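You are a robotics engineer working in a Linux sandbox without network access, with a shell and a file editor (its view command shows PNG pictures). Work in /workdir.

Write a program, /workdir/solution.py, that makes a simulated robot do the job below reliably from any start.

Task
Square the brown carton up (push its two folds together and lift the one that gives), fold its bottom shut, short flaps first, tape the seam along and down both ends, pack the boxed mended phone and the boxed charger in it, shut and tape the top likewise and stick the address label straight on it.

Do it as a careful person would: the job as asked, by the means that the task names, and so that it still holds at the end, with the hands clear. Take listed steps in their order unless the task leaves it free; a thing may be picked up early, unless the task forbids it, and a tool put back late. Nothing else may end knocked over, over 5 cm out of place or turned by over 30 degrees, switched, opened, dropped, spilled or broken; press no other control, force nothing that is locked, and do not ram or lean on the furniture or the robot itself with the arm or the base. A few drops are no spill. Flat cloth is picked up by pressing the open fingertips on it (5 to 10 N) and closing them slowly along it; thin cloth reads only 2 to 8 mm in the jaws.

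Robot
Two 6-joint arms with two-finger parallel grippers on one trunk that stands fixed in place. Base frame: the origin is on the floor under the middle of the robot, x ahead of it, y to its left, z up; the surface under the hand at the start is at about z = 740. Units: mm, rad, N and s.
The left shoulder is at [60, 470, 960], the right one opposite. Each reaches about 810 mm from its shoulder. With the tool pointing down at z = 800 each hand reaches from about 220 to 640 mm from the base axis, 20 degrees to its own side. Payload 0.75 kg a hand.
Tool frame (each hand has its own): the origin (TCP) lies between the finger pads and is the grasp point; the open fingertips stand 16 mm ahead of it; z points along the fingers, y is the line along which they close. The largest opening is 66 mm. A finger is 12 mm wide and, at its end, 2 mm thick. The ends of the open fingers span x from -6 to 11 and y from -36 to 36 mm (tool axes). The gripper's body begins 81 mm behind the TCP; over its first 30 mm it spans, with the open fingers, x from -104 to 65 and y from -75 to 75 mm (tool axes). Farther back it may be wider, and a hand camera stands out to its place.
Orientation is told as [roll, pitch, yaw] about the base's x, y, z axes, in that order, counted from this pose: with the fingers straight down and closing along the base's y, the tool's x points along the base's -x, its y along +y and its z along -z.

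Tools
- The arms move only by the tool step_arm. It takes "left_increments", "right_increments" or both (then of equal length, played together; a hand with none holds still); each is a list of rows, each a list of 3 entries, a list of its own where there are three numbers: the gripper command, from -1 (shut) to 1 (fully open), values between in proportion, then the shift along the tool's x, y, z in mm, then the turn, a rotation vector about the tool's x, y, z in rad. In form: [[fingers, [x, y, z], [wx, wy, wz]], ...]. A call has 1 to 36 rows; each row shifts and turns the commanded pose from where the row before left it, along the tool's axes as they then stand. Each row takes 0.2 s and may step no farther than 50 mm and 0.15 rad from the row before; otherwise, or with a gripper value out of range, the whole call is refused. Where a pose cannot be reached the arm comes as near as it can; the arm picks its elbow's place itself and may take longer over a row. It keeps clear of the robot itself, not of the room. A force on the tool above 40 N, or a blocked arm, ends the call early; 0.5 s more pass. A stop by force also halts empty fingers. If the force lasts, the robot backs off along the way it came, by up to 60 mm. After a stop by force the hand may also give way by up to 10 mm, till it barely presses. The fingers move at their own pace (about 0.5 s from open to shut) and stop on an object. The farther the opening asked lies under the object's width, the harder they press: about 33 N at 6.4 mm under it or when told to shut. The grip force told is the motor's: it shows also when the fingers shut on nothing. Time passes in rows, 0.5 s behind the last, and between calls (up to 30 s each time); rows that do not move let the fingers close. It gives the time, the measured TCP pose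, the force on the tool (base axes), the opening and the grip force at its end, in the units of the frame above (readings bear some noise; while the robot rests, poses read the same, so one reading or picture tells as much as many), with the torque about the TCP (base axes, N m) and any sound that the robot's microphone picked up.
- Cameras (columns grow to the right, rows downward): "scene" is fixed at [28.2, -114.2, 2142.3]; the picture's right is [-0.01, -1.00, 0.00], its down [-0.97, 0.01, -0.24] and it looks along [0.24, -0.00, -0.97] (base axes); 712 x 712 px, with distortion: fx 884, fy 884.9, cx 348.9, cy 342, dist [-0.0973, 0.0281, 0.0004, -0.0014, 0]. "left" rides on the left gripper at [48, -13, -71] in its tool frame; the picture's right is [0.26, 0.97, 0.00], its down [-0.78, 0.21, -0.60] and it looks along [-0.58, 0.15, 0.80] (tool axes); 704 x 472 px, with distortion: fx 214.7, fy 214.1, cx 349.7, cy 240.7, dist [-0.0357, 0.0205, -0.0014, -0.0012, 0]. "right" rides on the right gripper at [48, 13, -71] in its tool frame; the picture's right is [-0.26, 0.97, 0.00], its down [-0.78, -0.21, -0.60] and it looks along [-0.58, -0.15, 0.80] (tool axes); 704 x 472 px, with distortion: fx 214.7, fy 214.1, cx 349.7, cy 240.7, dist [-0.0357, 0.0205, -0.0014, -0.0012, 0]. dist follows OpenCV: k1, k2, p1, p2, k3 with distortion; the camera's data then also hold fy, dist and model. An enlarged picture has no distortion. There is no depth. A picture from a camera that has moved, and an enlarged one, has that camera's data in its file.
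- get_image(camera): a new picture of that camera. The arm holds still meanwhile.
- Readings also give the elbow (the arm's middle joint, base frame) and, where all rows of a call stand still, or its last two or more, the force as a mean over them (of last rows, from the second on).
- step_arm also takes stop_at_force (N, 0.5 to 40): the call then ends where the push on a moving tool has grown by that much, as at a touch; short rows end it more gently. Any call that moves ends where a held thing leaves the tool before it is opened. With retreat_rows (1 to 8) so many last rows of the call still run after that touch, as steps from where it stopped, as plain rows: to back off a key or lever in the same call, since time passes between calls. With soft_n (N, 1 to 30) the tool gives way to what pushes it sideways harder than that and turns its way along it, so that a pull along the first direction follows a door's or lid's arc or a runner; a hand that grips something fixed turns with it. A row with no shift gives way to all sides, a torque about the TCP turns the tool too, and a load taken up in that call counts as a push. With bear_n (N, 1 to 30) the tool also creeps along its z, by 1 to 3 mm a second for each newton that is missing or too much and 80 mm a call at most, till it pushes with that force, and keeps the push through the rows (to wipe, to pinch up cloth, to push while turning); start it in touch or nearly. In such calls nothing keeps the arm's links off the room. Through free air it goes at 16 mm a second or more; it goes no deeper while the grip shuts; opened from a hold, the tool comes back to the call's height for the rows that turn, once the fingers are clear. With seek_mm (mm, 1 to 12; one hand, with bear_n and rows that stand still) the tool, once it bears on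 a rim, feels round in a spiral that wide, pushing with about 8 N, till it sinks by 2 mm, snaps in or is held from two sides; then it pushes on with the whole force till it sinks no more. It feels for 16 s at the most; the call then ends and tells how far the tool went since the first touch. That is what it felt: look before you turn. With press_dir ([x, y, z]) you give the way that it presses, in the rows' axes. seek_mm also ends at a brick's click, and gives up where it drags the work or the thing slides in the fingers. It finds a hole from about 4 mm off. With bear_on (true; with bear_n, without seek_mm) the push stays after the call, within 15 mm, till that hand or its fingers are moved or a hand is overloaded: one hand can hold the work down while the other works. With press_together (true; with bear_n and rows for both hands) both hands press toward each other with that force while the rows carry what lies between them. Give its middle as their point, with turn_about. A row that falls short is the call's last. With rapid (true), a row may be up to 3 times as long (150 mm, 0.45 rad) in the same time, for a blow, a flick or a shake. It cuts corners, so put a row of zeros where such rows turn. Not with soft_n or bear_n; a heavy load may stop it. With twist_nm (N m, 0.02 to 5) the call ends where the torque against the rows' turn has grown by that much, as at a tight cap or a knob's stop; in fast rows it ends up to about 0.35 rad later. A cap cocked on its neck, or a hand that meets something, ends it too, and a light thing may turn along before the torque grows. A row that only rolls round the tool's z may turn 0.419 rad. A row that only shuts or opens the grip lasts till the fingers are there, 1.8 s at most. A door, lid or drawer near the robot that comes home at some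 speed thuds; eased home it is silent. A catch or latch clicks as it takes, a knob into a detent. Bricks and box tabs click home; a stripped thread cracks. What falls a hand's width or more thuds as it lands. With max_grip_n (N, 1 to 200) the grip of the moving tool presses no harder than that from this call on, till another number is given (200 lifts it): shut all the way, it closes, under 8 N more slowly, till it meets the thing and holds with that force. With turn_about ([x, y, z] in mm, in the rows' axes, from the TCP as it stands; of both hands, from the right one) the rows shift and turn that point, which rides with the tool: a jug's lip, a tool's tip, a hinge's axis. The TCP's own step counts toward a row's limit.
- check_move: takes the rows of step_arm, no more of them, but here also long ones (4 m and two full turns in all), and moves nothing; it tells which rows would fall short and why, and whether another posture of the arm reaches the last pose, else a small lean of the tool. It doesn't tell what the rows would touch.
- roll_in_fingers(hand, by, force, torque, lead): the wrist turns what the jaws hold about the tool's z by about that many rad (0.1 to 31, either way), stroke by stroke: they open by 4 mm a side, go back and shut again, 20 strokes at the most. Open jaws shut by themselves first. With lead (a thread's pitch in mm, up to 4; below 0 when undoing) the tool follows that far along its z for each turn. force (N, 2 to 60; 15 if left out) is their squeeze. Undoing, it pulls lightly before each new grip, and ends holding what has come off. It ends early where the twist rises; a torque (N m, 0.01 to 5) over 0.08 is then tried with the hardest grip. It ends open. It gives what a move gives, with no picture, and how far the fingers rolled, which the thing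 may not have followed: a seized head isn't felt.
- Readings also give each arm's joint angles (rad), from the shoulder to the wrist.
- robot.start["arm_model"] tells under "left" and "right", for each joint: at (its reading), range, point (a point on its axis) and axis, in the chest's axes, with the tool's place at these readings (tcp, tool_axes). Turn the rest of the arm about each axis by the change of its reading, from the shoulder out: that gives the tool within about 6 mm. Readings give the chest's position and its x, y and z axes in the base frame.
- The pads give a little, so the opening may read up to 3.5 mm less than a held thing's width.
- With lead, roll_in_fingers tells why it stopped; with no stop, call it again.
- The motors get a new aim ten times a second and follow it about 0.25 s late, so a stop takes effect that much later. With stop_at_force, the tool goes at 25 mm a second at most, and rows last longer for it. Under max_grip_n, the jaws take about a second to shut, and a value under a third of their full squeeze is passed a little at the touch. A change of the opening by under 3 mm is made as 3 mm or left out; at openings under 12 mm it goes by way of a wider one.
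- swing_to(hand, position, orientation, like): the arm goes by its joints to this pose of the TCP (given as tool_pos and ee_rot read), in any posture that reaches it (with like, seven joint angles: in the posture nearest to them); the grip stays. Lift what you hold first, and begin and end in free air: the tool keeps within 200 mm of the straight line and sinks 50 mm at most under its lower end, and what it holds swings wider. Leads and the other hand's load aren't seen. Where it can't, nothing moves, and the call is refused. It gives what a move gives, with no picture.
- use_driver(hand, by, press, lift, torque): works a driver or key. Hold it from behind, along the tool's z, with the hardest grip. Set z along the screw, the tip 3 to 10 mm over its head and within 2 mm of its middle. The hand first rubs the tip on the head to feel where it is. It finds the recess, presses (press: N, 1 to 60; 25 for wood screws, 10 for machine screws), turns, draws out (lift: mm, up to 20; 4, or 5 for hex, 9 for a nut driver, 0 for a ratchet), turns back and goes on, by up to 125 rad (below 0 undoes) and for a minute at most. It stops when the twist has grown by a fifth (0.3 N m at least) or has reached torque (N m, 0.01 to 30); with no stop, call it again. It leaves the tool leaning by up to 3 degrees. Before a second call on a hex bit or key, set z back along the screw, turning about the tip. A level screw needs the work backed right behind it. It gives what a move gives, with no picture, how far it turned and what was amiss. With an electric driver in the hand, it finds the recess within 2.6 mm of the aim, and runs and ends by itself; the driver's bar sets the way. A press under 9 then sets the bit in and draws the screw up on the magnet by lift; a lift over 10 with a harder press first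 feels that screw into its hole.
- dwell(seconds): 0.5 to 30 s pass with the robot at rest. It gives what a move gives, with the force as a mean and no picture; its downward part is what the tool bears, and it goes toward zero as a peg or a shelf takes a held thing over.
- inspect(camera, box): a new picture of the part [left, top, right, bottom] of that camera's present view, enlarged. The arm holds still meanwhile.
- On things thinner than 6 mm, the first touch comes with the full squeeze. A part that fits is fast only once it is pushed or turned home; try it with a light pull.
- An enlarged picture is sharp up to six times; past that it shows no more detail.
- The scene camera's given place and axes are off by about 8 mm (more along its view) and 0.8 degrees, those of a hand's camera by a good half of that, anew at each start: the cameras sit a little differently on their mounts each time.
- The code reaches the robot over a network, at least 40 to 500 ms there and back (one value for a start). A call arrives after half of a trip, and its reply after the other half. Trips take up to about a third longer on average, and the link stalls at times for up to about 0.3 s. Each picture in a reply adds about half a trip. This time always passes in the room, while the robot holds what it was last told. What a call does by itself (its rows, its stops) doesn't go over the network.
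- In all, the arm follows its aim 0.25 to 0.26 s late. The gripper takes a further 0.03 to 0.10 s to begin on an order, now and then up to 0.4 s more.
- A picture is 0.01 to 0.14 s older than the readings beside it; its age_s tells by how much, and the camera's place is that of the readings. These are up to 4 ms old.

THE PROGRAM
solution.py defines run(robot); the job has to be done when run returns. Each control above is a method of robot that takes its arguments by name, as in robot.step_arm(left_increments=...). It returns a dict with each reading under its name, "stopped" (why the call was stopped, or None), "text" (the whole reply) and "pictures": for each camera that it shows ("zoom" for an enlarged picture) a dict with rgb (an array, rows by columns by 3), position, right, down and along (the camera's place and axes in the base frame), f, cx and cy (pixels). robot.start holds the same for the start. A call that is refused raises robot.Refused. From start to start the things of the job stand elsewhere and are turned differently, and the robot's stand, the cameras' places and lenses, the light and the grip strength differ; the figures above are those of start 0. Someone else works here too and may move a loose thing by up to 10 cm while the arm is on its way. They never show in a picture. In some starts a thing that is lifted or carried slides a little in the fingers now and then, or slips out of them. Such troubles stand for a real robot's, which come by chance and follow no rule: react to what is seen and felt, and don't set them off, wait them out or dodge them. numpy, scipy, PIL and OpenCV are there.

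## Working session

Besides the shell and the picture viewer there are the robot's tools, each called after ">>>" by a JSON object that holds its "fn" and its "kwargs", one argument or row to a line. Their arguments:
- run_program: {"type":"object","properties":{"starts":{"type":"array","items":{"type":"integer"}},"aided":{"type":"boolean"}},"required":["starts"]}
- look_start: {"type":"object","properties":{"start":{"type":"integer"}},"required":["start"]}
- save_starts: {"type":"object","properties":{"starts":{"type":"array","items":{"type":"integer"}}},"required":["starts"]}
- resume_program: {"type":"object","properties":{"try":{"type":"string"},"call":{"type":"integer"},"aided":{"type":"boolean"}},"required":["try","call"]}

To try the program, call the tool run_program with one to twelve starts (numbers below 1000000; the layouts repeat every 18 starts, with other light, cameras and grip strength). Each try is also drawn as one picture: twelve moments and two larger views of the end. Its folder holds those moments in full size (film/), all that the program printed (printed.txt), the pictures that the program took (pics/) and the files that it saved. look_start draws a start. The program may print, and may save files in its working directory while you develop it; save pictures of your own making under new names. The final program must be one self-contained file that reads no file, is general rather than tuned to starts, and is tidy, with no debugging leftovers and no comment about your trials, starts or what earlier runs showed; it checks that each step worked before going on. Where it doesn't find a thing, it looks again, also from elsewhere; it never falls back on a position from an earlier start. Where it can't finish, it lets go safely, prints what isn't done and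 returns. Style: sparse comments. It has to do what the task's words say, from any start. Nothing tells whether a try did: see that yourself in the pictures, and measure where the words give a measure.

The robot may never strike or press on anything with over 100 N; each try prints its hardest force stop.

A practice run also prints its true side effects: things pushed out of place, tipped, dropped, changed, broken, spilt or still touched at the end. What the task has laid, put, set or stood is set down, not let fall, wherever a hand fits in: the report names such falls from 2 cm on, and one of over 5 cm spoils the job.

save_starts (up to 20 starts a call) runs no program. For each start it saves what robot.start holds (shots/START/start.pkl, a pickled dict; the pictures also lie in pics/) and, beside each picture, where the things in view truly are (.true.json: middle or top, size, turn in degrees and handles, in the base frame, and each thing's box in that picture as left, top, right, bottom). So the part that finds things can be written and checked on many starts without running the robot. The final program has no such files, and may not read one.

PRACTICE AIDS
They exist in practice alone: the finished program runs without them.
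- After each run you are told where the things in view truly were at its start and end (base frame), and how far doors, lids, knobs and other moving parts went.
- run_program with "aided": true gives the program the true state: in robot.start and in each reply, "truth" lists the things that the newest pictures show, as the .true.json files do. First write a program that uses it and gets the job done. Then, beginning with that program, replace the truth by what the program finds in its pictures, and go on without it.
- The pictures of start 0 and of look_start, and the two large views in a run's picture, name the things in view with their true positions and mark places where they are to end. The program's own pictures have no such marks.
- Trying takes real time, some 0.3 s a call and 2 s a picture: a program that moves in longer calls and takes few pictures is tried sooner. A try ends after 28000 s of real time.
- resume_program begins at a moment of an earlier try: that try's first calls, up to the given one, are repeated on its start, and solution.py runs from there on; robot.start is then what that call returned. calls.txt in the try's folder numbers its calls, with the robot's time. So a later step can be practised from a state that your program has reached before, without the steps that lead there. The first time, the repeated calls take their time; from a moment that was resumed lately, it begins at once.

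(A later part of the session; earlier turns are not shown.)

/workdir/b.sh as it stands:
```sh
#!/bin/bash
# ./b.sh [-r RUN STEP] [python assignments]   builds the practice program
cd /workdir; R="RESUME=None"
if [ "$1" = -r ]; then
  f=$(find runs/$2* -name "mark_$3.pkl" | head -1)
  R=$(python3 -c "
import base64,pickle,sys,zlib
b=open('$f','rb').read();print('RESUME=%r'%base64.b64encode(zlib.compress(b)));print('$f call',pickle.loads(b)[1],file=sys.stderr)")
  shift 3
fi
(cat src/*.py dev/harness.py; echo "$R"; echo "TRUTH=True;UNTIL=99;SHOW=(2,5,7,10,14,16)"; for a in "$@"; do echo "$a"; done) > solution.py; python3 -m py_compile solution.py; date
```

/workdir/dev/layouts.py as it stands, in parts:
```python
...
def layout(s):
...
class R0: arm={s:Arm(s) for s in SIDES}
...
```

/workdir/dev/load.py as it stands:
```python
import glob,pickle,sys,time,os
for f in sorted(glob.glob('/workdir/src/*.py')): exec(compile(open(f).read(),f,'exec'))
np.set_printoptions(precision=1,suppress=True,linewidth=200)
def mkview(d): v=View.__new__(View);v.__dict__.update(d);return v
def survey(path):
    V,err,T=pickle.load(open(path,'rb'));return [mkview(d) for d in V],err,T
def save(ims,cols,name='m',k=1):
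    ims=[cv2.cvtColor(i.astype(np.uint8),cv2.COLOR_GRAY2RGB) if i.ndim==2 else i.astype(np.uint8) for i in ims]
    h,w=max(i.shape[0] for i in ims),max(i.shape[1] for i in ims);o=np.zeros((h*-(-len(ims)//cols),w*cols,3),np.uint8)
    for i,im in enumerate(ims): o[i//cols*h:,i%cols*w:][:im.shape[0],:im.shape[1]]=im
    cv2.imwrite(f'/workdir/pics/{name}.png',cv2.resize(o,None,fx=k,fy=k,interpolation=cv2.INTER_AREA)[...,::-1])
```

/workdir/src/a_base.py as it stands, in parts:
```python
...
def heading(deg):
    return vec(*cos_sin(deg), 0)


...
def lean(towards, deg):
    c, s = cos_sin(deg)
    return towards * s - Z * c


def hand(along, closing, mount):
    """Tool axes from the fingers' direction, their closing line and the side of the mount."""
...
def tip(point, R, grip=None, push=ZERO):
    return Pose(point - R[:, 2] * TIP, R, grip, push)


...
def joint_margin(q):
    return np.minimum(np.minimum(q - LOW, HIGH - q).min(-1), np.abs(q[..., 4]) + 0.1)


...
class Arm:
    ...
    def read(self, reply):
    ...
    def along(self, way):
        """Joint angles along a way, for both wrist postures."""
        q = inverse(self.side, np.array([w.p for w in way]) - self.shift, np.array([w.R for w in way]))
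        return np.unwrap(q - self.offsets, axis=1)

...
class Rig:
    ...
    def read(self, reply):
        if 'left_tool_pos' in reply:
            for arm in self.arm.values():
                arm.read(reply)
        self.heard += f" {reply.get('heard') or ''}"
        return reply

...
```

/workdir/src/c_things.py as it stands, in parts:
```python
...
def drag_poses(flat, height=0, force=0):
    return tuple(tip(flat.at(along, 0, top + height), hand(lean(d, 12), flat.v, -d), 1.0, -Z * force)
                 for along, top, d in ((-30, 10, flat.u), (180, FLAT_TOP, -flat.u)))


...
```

```bash
cd /workdir; cat > /tmp/a.py <<'E'
exec(open('/workdir/dev/layouts.py').read().split("if __name__")[0])
np.set_printoptions(precision=2)
Ls=[layout(s) for s in range(18)]
for name,f in dict(
  out=lambda fl,d:hand(lean(d,12),fl.v,-d), inw=lambda fl,d:hand(lean(d,12),fl.v,d), far=lambda fl,d:hand(lean(d,15),fl.u,fl.v), near=lambda fl,d:hand(lean(d,15),fl.u,-fl.v),
  diag=lambda fl,d:hand(lean(d,15),d-fl.v,fl.v-d*0),diag2=lambda fl,d:hand(lean(d,15),d+fl.v,fl.v-d*0)).items():
  o=[]
  for side,al,sg in (('left',-30,1),('right',180,-1)):
    m=[]
    for L in Ls:
        way=[tip(fl.at(al,0,h),f(fl,fl.u*sg),1) for fl in (L.flat,PREFERRED.flat) for h in (10,60)]
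        m.append(max(joint_margin(q).min() for q in R0.arm[side].along(way)))
    o.append(np.sort(m)[[0,1,2,9]])
  print(name,*o)
print([tuple(np.round(L.flat[:3]).astype(int).tolist()) for L in Ls])
E
python3 /tmp/a.py
```

```text
out [-0.16 -0.16 -0.16 -0.16] [0.42 0.42 0.43 0.62]
inw [-0.16 -0.16 -0.16 -0.16] [0.42 0.42 0.43 0.62]
far [-0.16 -0.16 -0.16 -0.16] [0.39 0.42 0.43 0.61]
near [-0.16 -0.16 -0.16 -0.16] [0.19 0.21 0.22 0.28]
diag [-0.16 -0.16 -0.16 -0.16] [0.39 0.42 0.43 0.61]
diag2 [-0.16 -0.16 -0.16 -0.16] [0.39 0.42 0.43 0.61]
[(395, -110, -108), (366, -156, -73), (418, 47, -93), (480, -30, -90), (503, -60, -83), (355, -84, -102), (404, -190, -90), (362, -165, -84), (353, -244, -78), (378, -125, -92), (277, -137, -93), (478, -113, -112), (431, -226, -98), (360, -23, -78), (313, -58, -101), (512, -139, -91), (434, -3, -96), (435, -138, -92)]
```

```bash
cd /workdir; cat > dev/sub.py <<'E'
import glob
def sub(a,b,all=False):
    hits=[f for f in glob.glob('/workdir/src/*.py')+['/workdir/dev/harness.py'] if a in open(f).read()]
    assert len(hits)==1 or all and hits,(hits,a)
    for f in hits:
        s=open(f).read();assert all or s.count(a)==1,(s.count(a),a);open(f,'w').write(s.replace(a,b))
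E
python3 - <<'E'
exec(open('/workdir/dev/sub.py').read())
sub('''    return tuple(tip(flat.at(along, 0, top + height), hand(lean(d, 12), flat.v, -d), 1.0, -Z * force)
                 for along, top, d in ((-30, 10, flat.u), (180, FLAT_TOP, -flat.u)))''',
'''    return tuple(tip(flat.at(along, 0, top + height), hand(lean(d, tilt), d, X), -1.0, -Z * force)
                 for along, top, d, tilt in ((-80, 9, heading(-70), 33), (170, FLAT_TOP, Y, 12)))''')
E
python3 dev/fake2.py 17 0 8
```

```text
17 1063s 447c cpu8 
0 1058s 447c cpu7  [8 lchar -0 turn_over:331]
8 559s 227c cpu7  FAILED 9 the left arm cannot reach enter:461<enter_both:468<spread:339/workdir/src/a_base.py:277: UserWarning: Gimbal lock detected. Setting third angle to zero since it is not possible to uniquely determine all angles.
  return self.read(getattr(self.robot, name)(**arguments))
/workdir/src/a_base.py:464: UserWarning: Gimbal lock detected. Setting third angle to zero since it is not possible to uniquely determine all angles.
  self.travel(side, q[0])
```

```bash
cd /workdir; ./b.sh; (python3 -W ignore dev/fake2.py > /tmp/fake.txt 2>&1 &)
```

```text
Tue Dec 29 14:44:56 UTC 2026
```

>>> {"fn": "run_program", "kwargs": {
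  "starts": [1,7],
  "aided": true
}}

```text
start 1: the program ran to its end; ended at 344 s after 165 calls; force stops 0; side effects: none; picture: runs/062_start1/film.png
truly, at the start (base frame, mm): brown carton middle [366.0, -156.0, 742.0], turned -73.0 degrees; boxed mended phone middle [498.0, 192.0, 765.0], turned -75.0 degrees; brown carton inside top [324.0, -169.0, 818.0], turned -73.0 degrees; boxed charger middle [375.0, 31.0, 755.0], turned -5.0 degrees; address label middle [611.0, 122.0, 815.0], turned -112.0 degrees; brown carton left wall middle [356.0, -122.0, 748.0], turned to 2.0 degrees (shut 90.0, open 0.0); brown carton back wall middle [410.0, -299.0, 751.0], turned to 178.0 degrees (shut 90.0, open 0.0); brown carton left bottom flap middle [275.0, -147.0, 748.0], turned to 0.0 degrees (shut 90.0, open 0.0); brown carton front bottom flap middle [281.0, -182.0, 742.0], turned to 0.0 degrees (shut 90.0, open 0.0); brown carton left top flap middle [437.0, -97.0, 748.0], turned to 0.0 degrees (shut 90.0, open 0.0); brown carton front top flap middle [451.0, -130.0, 742.0], turned to 0.0 degrees (shut 90.0, open 0.0); brown carton back bottom flap middle [325.0, -325.0, 751.0], turned to 0.0 degrees (shut 90.0, open 0.0); brown carton back top flap middle [495.0, -273.0, 751.0], turned to 0.0 degrees (shut 90.0, open 0.0); label feeder middle [635.0, 112.0, 777.0], turned -112.0 degrees; grey caddy middle [441.0, 390.0, 764.0], turned -90.0 degrees; red tape gun middle [444.0, -521.0, 769.0], turned 10.0 degrees
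truly, at the end (base frame, mm): brown carton middle [421.0, -90.0, 742.0], turned -83.0 degrees; boxed mended phone middle [498.0, 192.0, 765.0], turned -75.0 degrees; brown carton inside top [377.0, -95.0, 819.0], turned -83.0 degrees; boxed charger middle [374.0, 211.0, 755.0], turned -30.0 degrees; address label middle [611.0, 122.0, 815.0], turned -112.0 degrees; orange press pad middle [365.0, -704.0, 767.0], turned -90.0 degrees; press pad rest middle [365.0, -704.0, 752.0], turned -90.0 degrees; red tape gun middle [444.0, -521.0, 769.0], turned 10.0 degrees; red dust blower middle [500.0, 555.0, 800.0], turned -90.0 degrees
truly, parts that move: brown carton left wall turns from 90 (shut) to 0 (open) degrees: 2 at the start, 2 to 2 on the way, 2 at the end; brown carton back wall turns from 90 (shut) to 0 (open) degrees: 178 at the start, 178 to 178 on the way, 178 at the end; brown carton left bottom flap turns from 90 (shut) to 0 (open) degrees: 0 at the start, 0 to 0.4 on the way, 0.4 at the end; brown carton front bottom flap turns from 90 (shut) to 0 (open) degrees: 0 at the start, 0 to 0.1 on the way, -0 at the end; brown carton left top flap turns from 90 (shut) to 0 (open) degrees: 0 at the start, 0 to 0.4 on the way, 0.3 at the end; brown carton front top flap turns from 90 (shut) to 0 (open) degrees: 0 at the start, 0 to 0.2 on the way, 0.1 at the end; brown carton back bottom flap turns from 90 (shut) to 0 (open) degrees: 0 at the start, 0 to 0.5 on the way, 0.2 at the end; brown carton back top flap turns from 90 (shut) to 0 (open) degrees: 0 at the start, 0 to 0.5 on the way, 0.3 at the end
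  @87 step 2 Trying again: stopped in row 27 (right hand): the arm was blocked (hand on something outside); the commanded pose is now the measured one
  @109 step 2 Trying again: stopped in row 28 (right hand): the arm was blocked; the commanded pose is now the measured one
  @131 step 2 Trying again: stopped in row 28 (right hand): the arm was blocked; the commanded pose is now the measured one
  @155 step 2 Giving up: stopped in row 29 (right hand): the arm was blocked; the commanded pose is now the measured one
NOT DONE from 2 square the carton up
calls 165 cpu 16

start 7: the program ran to its end; ended at 186 s after 130 calls; force stops 0; side effects: none; picture: runs/062_start7/film.png
truly, at the start (base frame, mm): brown carton middle [362.0, -165.0, 742.0], turned -84.0 degrees; boxed mended phone middle [337.0, 72.0, 765.0], turned 77.0 degrees; brown carton inside top [318.0, -170.0, 818.0], turned -84.0 degrees; boxed charger middle [447.0, 110.0, 755.0], turned 86.0 degrees; address label middle [548.0, 79.0, 815.0], turned -94.0 degrees; brown carton back wall middle [377.0, -314.0, 751.0], turned to 178.0 degrees (shut 90.0, open 0.0); brown carton left wall middle [358.0, -130.0, 748.0], turned to 2.0 degrees (shut 90.0, open 0.0); brown carton front bottom flap middle [274.0, -174.0, 742.0], turned to 0.0 degrees (shut 90.0, open 0.0); brown carton left bottom flap middle [274.0, -139.0, 748.0], turned to 0.0 degrees (shut 90.0, open 0.0); brown carton back bottom flap middle [289.0, -323.0, 751.0], turned to 0.0 degrees (shut 90.0, open 0.0); brown carton front top flap middle [450.0, -156.0, 742.0], turned to 0.0 degrees (shut 90.0, open 0.0); brown carton left top flap middle [443.0, -122.0, 748.0], turned to 0.0 degrees (shut 90.0,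 open 0.0); brown carton back top flap middle [465.0, -305.0, 751.0], turned to 0.0 degrees (shut 90.0, open 0.0); red tape gun middle [444.0, -521.0, 769.0], turned 10.0 degrees; label feeder middle [574.0, 77.0, 777.0], turned -94.0 degrees; leaflet middle [771.0, -209.0, 873.0], turned -85.0 degrees
truly, at the end (base frame, mm): brown carton middle [362.0, -165.0, 742.0], turned -84.0 degrees; boxed mended phone middle [320.0, 220.0, 779.0], turned 120.0 degrees; brown carton inside top [318.0, -170.0, 818.0], turned -84.0 degrees; boxed charger middle [447.0, 110.0, 755.0], turned 86.0 degrees; address label middle [548.0, 79.0, 815.0], turned -94.0 degrees; orange press pad middle [365.0, -704.0, 767.0], turned -90.0 degrees; press pad rest middle [365.0, -704.0, 752.0], turned -90.0 degrees; red dust blower middle [500.0, 555.0, 800.0], turned -90.0 degrees
truly, parts that move: brown carton back wall turns from 90 (shut) to 0 (open) degrees: 178 at the start, 178 to 178 on the way, 178 at the end; brown carton left wall turns from 90 (shut) to 0 (open) degrees: 2 at the start, 2 to 2 on the way, 2 at the end; brown carton front bottom flap turns from 90 (shut) to 0 (open) degrees: 0 at the start, 0 to 0 on the way, 0 at the end; brown carton left bottom flap turns from 90 (shut) to 0 (open) degrees: 0 at the start, 0 to 0 on the way, 0 at the end; brown carton back bottom flap turns from 90 (shut) to 0 (open) degrees: 0 at the start, 0 to 0 on the way, 0 at the end; brown carton front top flap turns from 90 (shut) to 0 (open) degrees: 0 at the start, 0 to 0 on the way, 0 at the end; brown carton left top flap turns from 90 (shut) to 0 (open) degrees: 0 at the start, 0 to 0 on the way, 0 at the end; brown carton back top flap turns from 90 (shut) to 0 (open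) degrees: 0 at the start, 0 to 0 on the way, 0 at the end
  @50 step 1 Trying again: the phone is not where it was put
  @75 step 1 Trying again: the phone is not where it was put
  @100 step 1 Trying again: the phone is not where it was put
  @124 step 1 Giving up: the phone is not where it was put
NOT DONE from 1 make room
calls 130 cpu 15
```

```bash
cd /workdir; sed -n 1,75p runs/062_start1/log.txt | cut -c1-170; echo; sed -n 1,34p runs/062_start7/log.txt | cut -c1-170; cat /tmp/fake.txt
```

```text
0 ==== STEP 0 find the things
1 step 21 t5 l[220 573 1139] e[-3 2 -1] F[2 3 3] Ty0.02 g66.1 r[221 -572 1143] e[-2 -2 3] F[2 -0 4] Ty0.10 g66.1  
4 step 20 t11 l[445 195 1099] e[-2 1 12] F[-8 5 -5] Ty-0.11 g66.1 r[236 -221 1077] e[-1 1 6] F[0 1 2] Ty0.10 g66.1  
7 step 15 t16 l[435 211 982] e[1 -1 9] F[7 -2 -2] Ty0.03 g66.1 r[244 -112 928] e[3 2 6] F[0 1 2] Ty-0.05 g66.1  
10 step 26 t23 l[330 422 923] e[0 -4 5] F[5 1 -3] Ty-0.06 g66.1 r[412 -261 1083] e[0 -0 7] F[-6 -4 -2] Ty-0.11 g66.1  
13 step 17 t28 l[450 338 981] e[1 -1 8] F[-5 -1 0] Ty-0.10 g66.1 r[447 -130 1102] e[0 0 9] F[-7 -2 -1] Ty0.06 g66.1  
16 step 18 t34 l[378 114 1004] e[1 -0 9] F[6 -3 -1] Ty0.01 g66.1 r[441 -306 958] e[3 3 8] F[6 0 -1] Ty0.06 g66.1  
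19 step 24 t40 l[447 133 1112] e[-0 2 12] F[2 -0 -3] Ty0.12 g66.1 r[334 -423 987] e[0 1 5] F[4 -3 -2] Ty0.01 g66.1  
22 step 15 t45 l[252 124 1054] e[-1 0 8] F[2 -5 0] Ty0.05 g66.1 r[378 -134 968] e[4 1 12] F[1 -1 -3] Ty0.01 g66.1  
25 step 12 t49 l[281 165 992] e[1 -1 9] F[-1 5 -1] Ty-0.07 g66.1 r[332 -413 1107] e[-1 0 4] F[4 -0 2] Ty-0.05 g66.1  
28 step 19 t54 l[220 570 1140] e[-3 0 -0] F[1 -1 -2] Ty-0.07 g66.1 r[221 -571 1142] e[-2 -1 2] F[-0 -1 -3] Ty-0.16 g66.1  
31 SEE survey  8.7s
31 DONE L(366,-156,-73) th2.0
31 ==== STEP 1 make room
32 SEE item  0.0s
33 SEE item  0.0s
34 SEE item  0.0s
35 step 27 t78 l[382 30 841] e[1 -0 2] F[-4 6 2] Ty0.08 g66.1  
38 SEE item_still_there True 0.0s
39 step 6 t82 l[381 31 770] e[-0 1 0] F[0 -2 2] Ty0.05 g66.1  
40 step 1 t84 l[381 33 768] e[-1 2 -2] F[-2 3 5] Ty0.21 g48.4  
41 step 3 t85 l[381 31 797] e[-1 1 -3] F[1 -0 -4] Ty-0.11 g48.4  
42 step 5 t87 l[391 42 956] e[-1 -0 -2] F[0 -1 -3] Ty-0.09 g48.4  
43 step 7 t89 l[380 205 804] e[-1 -2 -0] F[5 -4 -4] Ty0.05 g48.4  
45 held charger [-1 0 -2] -30.0 1
45 SEE held_item  0.0s
46 step 5 t93 l[379 208 768] e[-2 1 -1] F[0 0 1] Ty0.14 g48.4  
47 step 1 t94 l[379 208 768] e[-2 1 -2] F[0 -1 2] Ty0.09 g66.1  
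48 step 3 t95 l[381 207 839] e[-0 0 -0] F[0 0 -4] Ty-0.06 g66.1  
49 step 18 t100 l[225 568 1141] e[0 -1 -2] F[4 0 3] Ty-0.08 g66.1  
51 SEE item  0.0s
52 SEE carton L(366,-156,-73) th2.0 0.0s
53 step 1 t103 l[223 568 1140] e[-1 -1 -2] F[-3 1 -3] Ty-0.10 g0.0  
54 step 31 t110 l[341 -74 815] e[1 -3 3] F[-2 5 1] Ty0.06 g0.0  
56 step 1 t112 r[221 -567 1136] e[-1 0 -2] F[-0 2 -0] Ty0.04 g0.0  
57 step 15 t116 r[419 -320 820] e[3 1 2] F[-1 -0 2] Ty0.12 g0.0  
61 SEE still_there True 0.0s
62 step 5 t121 l[338 -71 764] e[-1 0 2] F[-4 6 9] Ty0.11 g0.0 r[413 -323 768] e[-3 -1 -0] F[-1 -2 15] Ty0.23 g0.0  
63 step 8 t123 l[358 -36 764] e[-4 -5 2] F[1 -7 7] Ty0.10 g0.0 r[367 -296 768] e[2 -3 0] F[6 -1 5] Ty0.10 g0.0  
64 step 6 t125 l[363 -32 810] e[1 -0 -3] F[0 -1 -3] Ty0.02 g0.0 r[365 -292 820] e[0 1 1] F[0 -0 -4] Ty-0.09 g0.0  
65 step 28 t132 l[226 568 1143] e[1 -1 0] F[2 1 2] Ty-0.14 g0.0  
67 step 14 t136 r[221 -567 1143] e[-1 1 5] F[1 -0 -2] Ty-0.11 g0.0  
69 SEE carton L(368,-124,-88) th2.0 0.0s
69 DONE L(368,-124,-88) th2.0
69 ==== STEP 2 square the carton up
70 SEE carton L(368,-124,-88) th2.0 0.0s
71 step 26 t145 l[364 3 825] e[0 -0 1] F[-3 5 1] Ty0.04 g0.0  
73 step 1 t147 r[222 -568 1137] e[-0 -0 -1] F[1 -0 2] Ty0.02 g65.8  
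74 step 12 t150 r[375 -368 832] e[-1 1 -1] F[1 1 1] Ty0.09 g65.8  
78 SEE still_there True 0.0s
79 step 5 t155 l[365 3 766] e[1 -0 2] F[-4 6 2] Ty0.11 g0.0 r[376 -328 785] e[1 1 -0] F[-5 -2 2] Ty0.14 g65.8  
80 step 5 t156 l[366 1 756] e[2 -2 7] F[-7 14 16] Ty0.20 g0.0 r[372 -329 770] e[-3 -0 0] F[-1 -2 10] Ty0.25 g65.8  
81 step 1 t157 l[363 5 769] e[-0 2 -5] F[4 -5 -3] Ty-0.05 g0.0 r[375 -330 794] e[-1 -1 -1] F[-2 -1 -2] Ty-0.10 g65.8  
82 step 1 t158 l[364 3 763] e[0 0 -1] F[-4 4 2] Ty0.10 g0.0 r[373 -330 785] e[-2 -1 -0] F[1 -0 2] Ty0.10 g65.8  
83 step 5 t160 l[366 1 754] e[2 -2 5] F[-3 8 9] Ty0.18 g0.0 r[374 -330 775] e[-1 -1 5] F[-6 -4 26] Ty0.44 g66.1  
84 step 1 t161 l[363 5 769] e[-0 1 -6] F[5 -4 -3] Ty-0.06 g0.0 r[375 -329 794] e[0 -1 -1] F[-1 0 -4] Ty-0.10 g65.8  
85 step 13 t165 l[364 -3 754] e[0 0 0] F[-4 4 2] Ty-0.07 g0.0 r[376 -360 773] e[-0 -1 -0] F[-3 -0 2] Ty0.09 g65.8  
86 step 5 t166 l[367 -7 754] e[3 9 0] F[-11 26 14] Ty-0.03 g0.0 r[378 -355 771] e[3 -15 -1] F[-5 -19 6] Ty0.12 g66.1  
87 step 34 t173 l[369 2 753] e[5 16 0] F[-2 6 8] Ty0.07 g0.0 r[401 -321 905] e[26 18 132] F[2 1 1] Ty0.09 g65.8  stopped in row 27 (right hand): the arm was blocked (hand
87 FAILED stopped in row 27 (right hand): the arm was blocked (hand on something outside); the commanded pose is now the measured one Traceback (most recent call last):
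  File "solution.py", line 367, in follow
    self.play({side: path[1:] for side, path in paths.items()}, **options)
    ~~~~~~~~~^^^^^^^^^^^^^^^^^^^^^^^^^^^^^^^^^^^^^^^^^^^^^^^^^^^^^^^^^^^^^
  File "solution.py", line 1610, in play
    for i in range(0,min(map(len,paths.values())),size): _play(self,{s:p[i:i+size] for s,p in paths.items()},**o);flush(self)
                                                         ~~~~~^^^^^^^^^^^^^^^^^^^^^^^^^^^^^^^^^^^^^^^^^^^^^^^^^^^
  File "solution.py", line 341, in play
    self.check(reply, paths)
    ~~~~~~~~~~^^^^^^^^^^^^^^
  File "solution.py", line 311, in check
    raise Stopped(reply['stopped'])
<run_path>.Stopped: stopped in row 27 (right hand): the arm was blocked (hand on something outside); the commanded pose is now the measured one

89 step 9 t176 l[369 2 832] e[-0 -0 -1] F[1 -1 -4] Ty-0.05 g0.0  
91 step 8 t180 r[401 -321 985] e[0 0 0] F[0 -1 -3] Ty-0.15 g65.8  

0 ==== STEP 0 find the things
1 step 23 t5 l[222 571 1140] e[-0 0 0] F[2 2 4] Ty0.12 g66.1 r[222 -570 1141] e[-1 -0 2] F[3 -1 3] Ty-0.10 g66.1  
4 step 20 t10 l[446 195 1096] e[-2 1 10] F[-9 5 -5] Ty-0.12 g66.1 r[239 -222 1076] e[1 0 5] F[-1 -0 2] Ty-0.02 g66.1  
7 step 15 t14 l[435 212 982] e[1 -1 9] F[7 -1 -1] Ty0.08 g66.1 r[242 -112 928] e[2 2 6] F[-0 1 2] Ty-0.10 g66.1  
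10 step 26 t20 l[329 422 921] e[-1 -4 3] F[4 1 -2] Ty-0.06 g66.1 r[412 -261 1083] e[0 -0 7] F[-7 -5 -4] Ty-0.14 g66.1  
13 step 17 t24 l[449 339 979] e[-0 -0 6] F[-6 -1 -0] Ty-0.10 g66.1 r[447 -130 1103] e[1 1 10] F[-7 -3 -3] Ty0.07 g66.1  
16 step 18 t29 l[378 115 1005] e[1 1 10] F[6 -2 -1] Ty0.00 g66.1 r[441 -307 957] e[3 2 7] F[7 -0 -1] Ty0.08 g66.1  
19 step 24 t35 l[447 132 1111] e[-0 2 11] F[1 0 -2] Ty0.10 g66.1 r[334 -423 986] e[1 2 4] F[4 -3 -3] Ty-0.01 g66.1  
22 step 15 t38 l[252 125 1054] e[-0 1 8] F[2 -5 1] Ty0.06 g66.1 r[377 -134 965] e[3 1 9] F[1 -0 -2] Ty0.04 g66.1  
25 step 12 t42 l[280 165 991] e[-0 -1 7] F[-1 5 -0] Ty-0.01 g66.1 r[331 -413 1107] e[-1 -0 4] F[4 -3 2] Ty-0.03 g66.1  
28 step 19 t47 l[221 572 1140] e[-2 2 -0] F[1 0 -2] Ty-0.10 g66.1 r[221 -571 1141] e[-2 -1 2] F[1 -0 -3] Ty-0.17 g66.1  
31 SEE survey  9.0s
31 DONE L(362,-165,-84) th2.0
31 ==== STEP 1 make room
32 SEE item  0.0s
33 SEE item  0.0s
34 step 24 t68 l[337 63 859] e[1 -2 -0] F[-3 5 0] Ty0.01 g66.1  
37 SEE item_still_there True 0.0s
38 step 6 t71 l[335 66 789] e[-0 0 -0] F[2 -1 2] Ty0.09 g66.1  
39 step 1 t72 l[335 66 789] e[-1 -0 -1] F[0 1 4] Ty-0.16 g44.7  
40 step 3 t74 l[335 67 815] e[-1 2 -4] F[-0 0 -5] Ty-0.07 g44.7  
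41 step 8 t76 l[307 7 936] e[-0 0 -5] F[4 -4 -3] Ty0.07 g44.7  
42 step 10 t78 l[316 220 821] e[-3 1 -3] F[4 -4 -5] Ty-0.06 g44.7  
44 held phone [-3 1 -1] 120.0 1
44 SEE held_item  0.0s
45 step 5 t81 l[322 215 799] e[4 -5 10] F[-3 4 24] Ty0.34 g44.7  
46 step 1 t82 l[318 219 788] e[-1 -1 -1] F[1 -1 2] Ty0.09 g65.8  
47 step 3 t83 l[319 219 859] e[1 0 -1] F[-0 0 -3] Ty-0.08 g65.8  
48 step 16 t87 l[215 571 1141] e[-0 0 1] F[0 -0 -3] Ty-0.12 g65.8  
50 SEE item  0.0s
50 FAILED the phone is not where it was put Traceback (most recent call last):
  File "solution.py", line 1734, in step
    try: steps[k][1]()
         ~~~~~~~~~~~^^
0 1058s 447c cpu7  [8 lchar -0 turn_over:331]
1 1026s 432c cpu7  [9 lj -0 spread:343]
2 114s 52c cpu5  [1 lplat -1 pick:99] FAILED 2 the right arm cannot reach [355.   2. 905.] rows:321<play:335<follow:367<go:370<lean_walls:228<square_up:238
3 1035s 431c cpu8  [2 lphon -16 raise_walls:223] [2 rgun 3 raise_walls:218] [8 lphon -8 turn_over:331]
4 1038s 437c cpu11  [1 lfeed -21 make_room:184] [2 lphon 2 raise_walls:223] [8 rgun -3 turn_over:327]
5 1078s 459c cpu8 
6 563s 232c cpu9  FAILED 9 the left arm cannot reach enter:461<enter_both:468<spread:339
7 557s 229c cpu6  FAILED 9 the left arm cannot reach enter:461<enter_both:468<spread:339
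8 559s 227c cpu8  FAILED 9 the left arm cannot reach enter:461<enter_both:468<spread:339
9 1051s 445c cpu11  [8 rgun -3 turn_over:327]
10 1051s 442c cpu12  [16 rleaf -4 tape_far_end:392] [16 rplat 2 tape_near_end:415] [17 lplat -6 label:480]
11 1028s 435c cpu7  [1 lfeed -15 make_room:184]
12 29s 14c cpu7  FAILED 1 the left arm cannot reach enter:461<pick:96<clear_away:141<make_room:175
13 117s 54c cpu6  [1 lplat -8 pick:100] FAILED 2 the right arm cannot reach [346.   6. 907.] rows:321<play:335<follow:367<go:370<lean_walls:228<square_up:238
14 1092s 465c cpu8 
15 555s 224c cpu8  [1 lj 3 make_room:184] FAILED 9 the left arm cannot reach enter:461<enter_both:468<spread:339
16 1085s 452c cpu11  [1 lfeed -31 make_room:184] [8 lfeed 3 turn_over:331] [8 rgun -6 look:70] [17 lplat -10 take_label:454]
17 1063s 447c cpu8 
```

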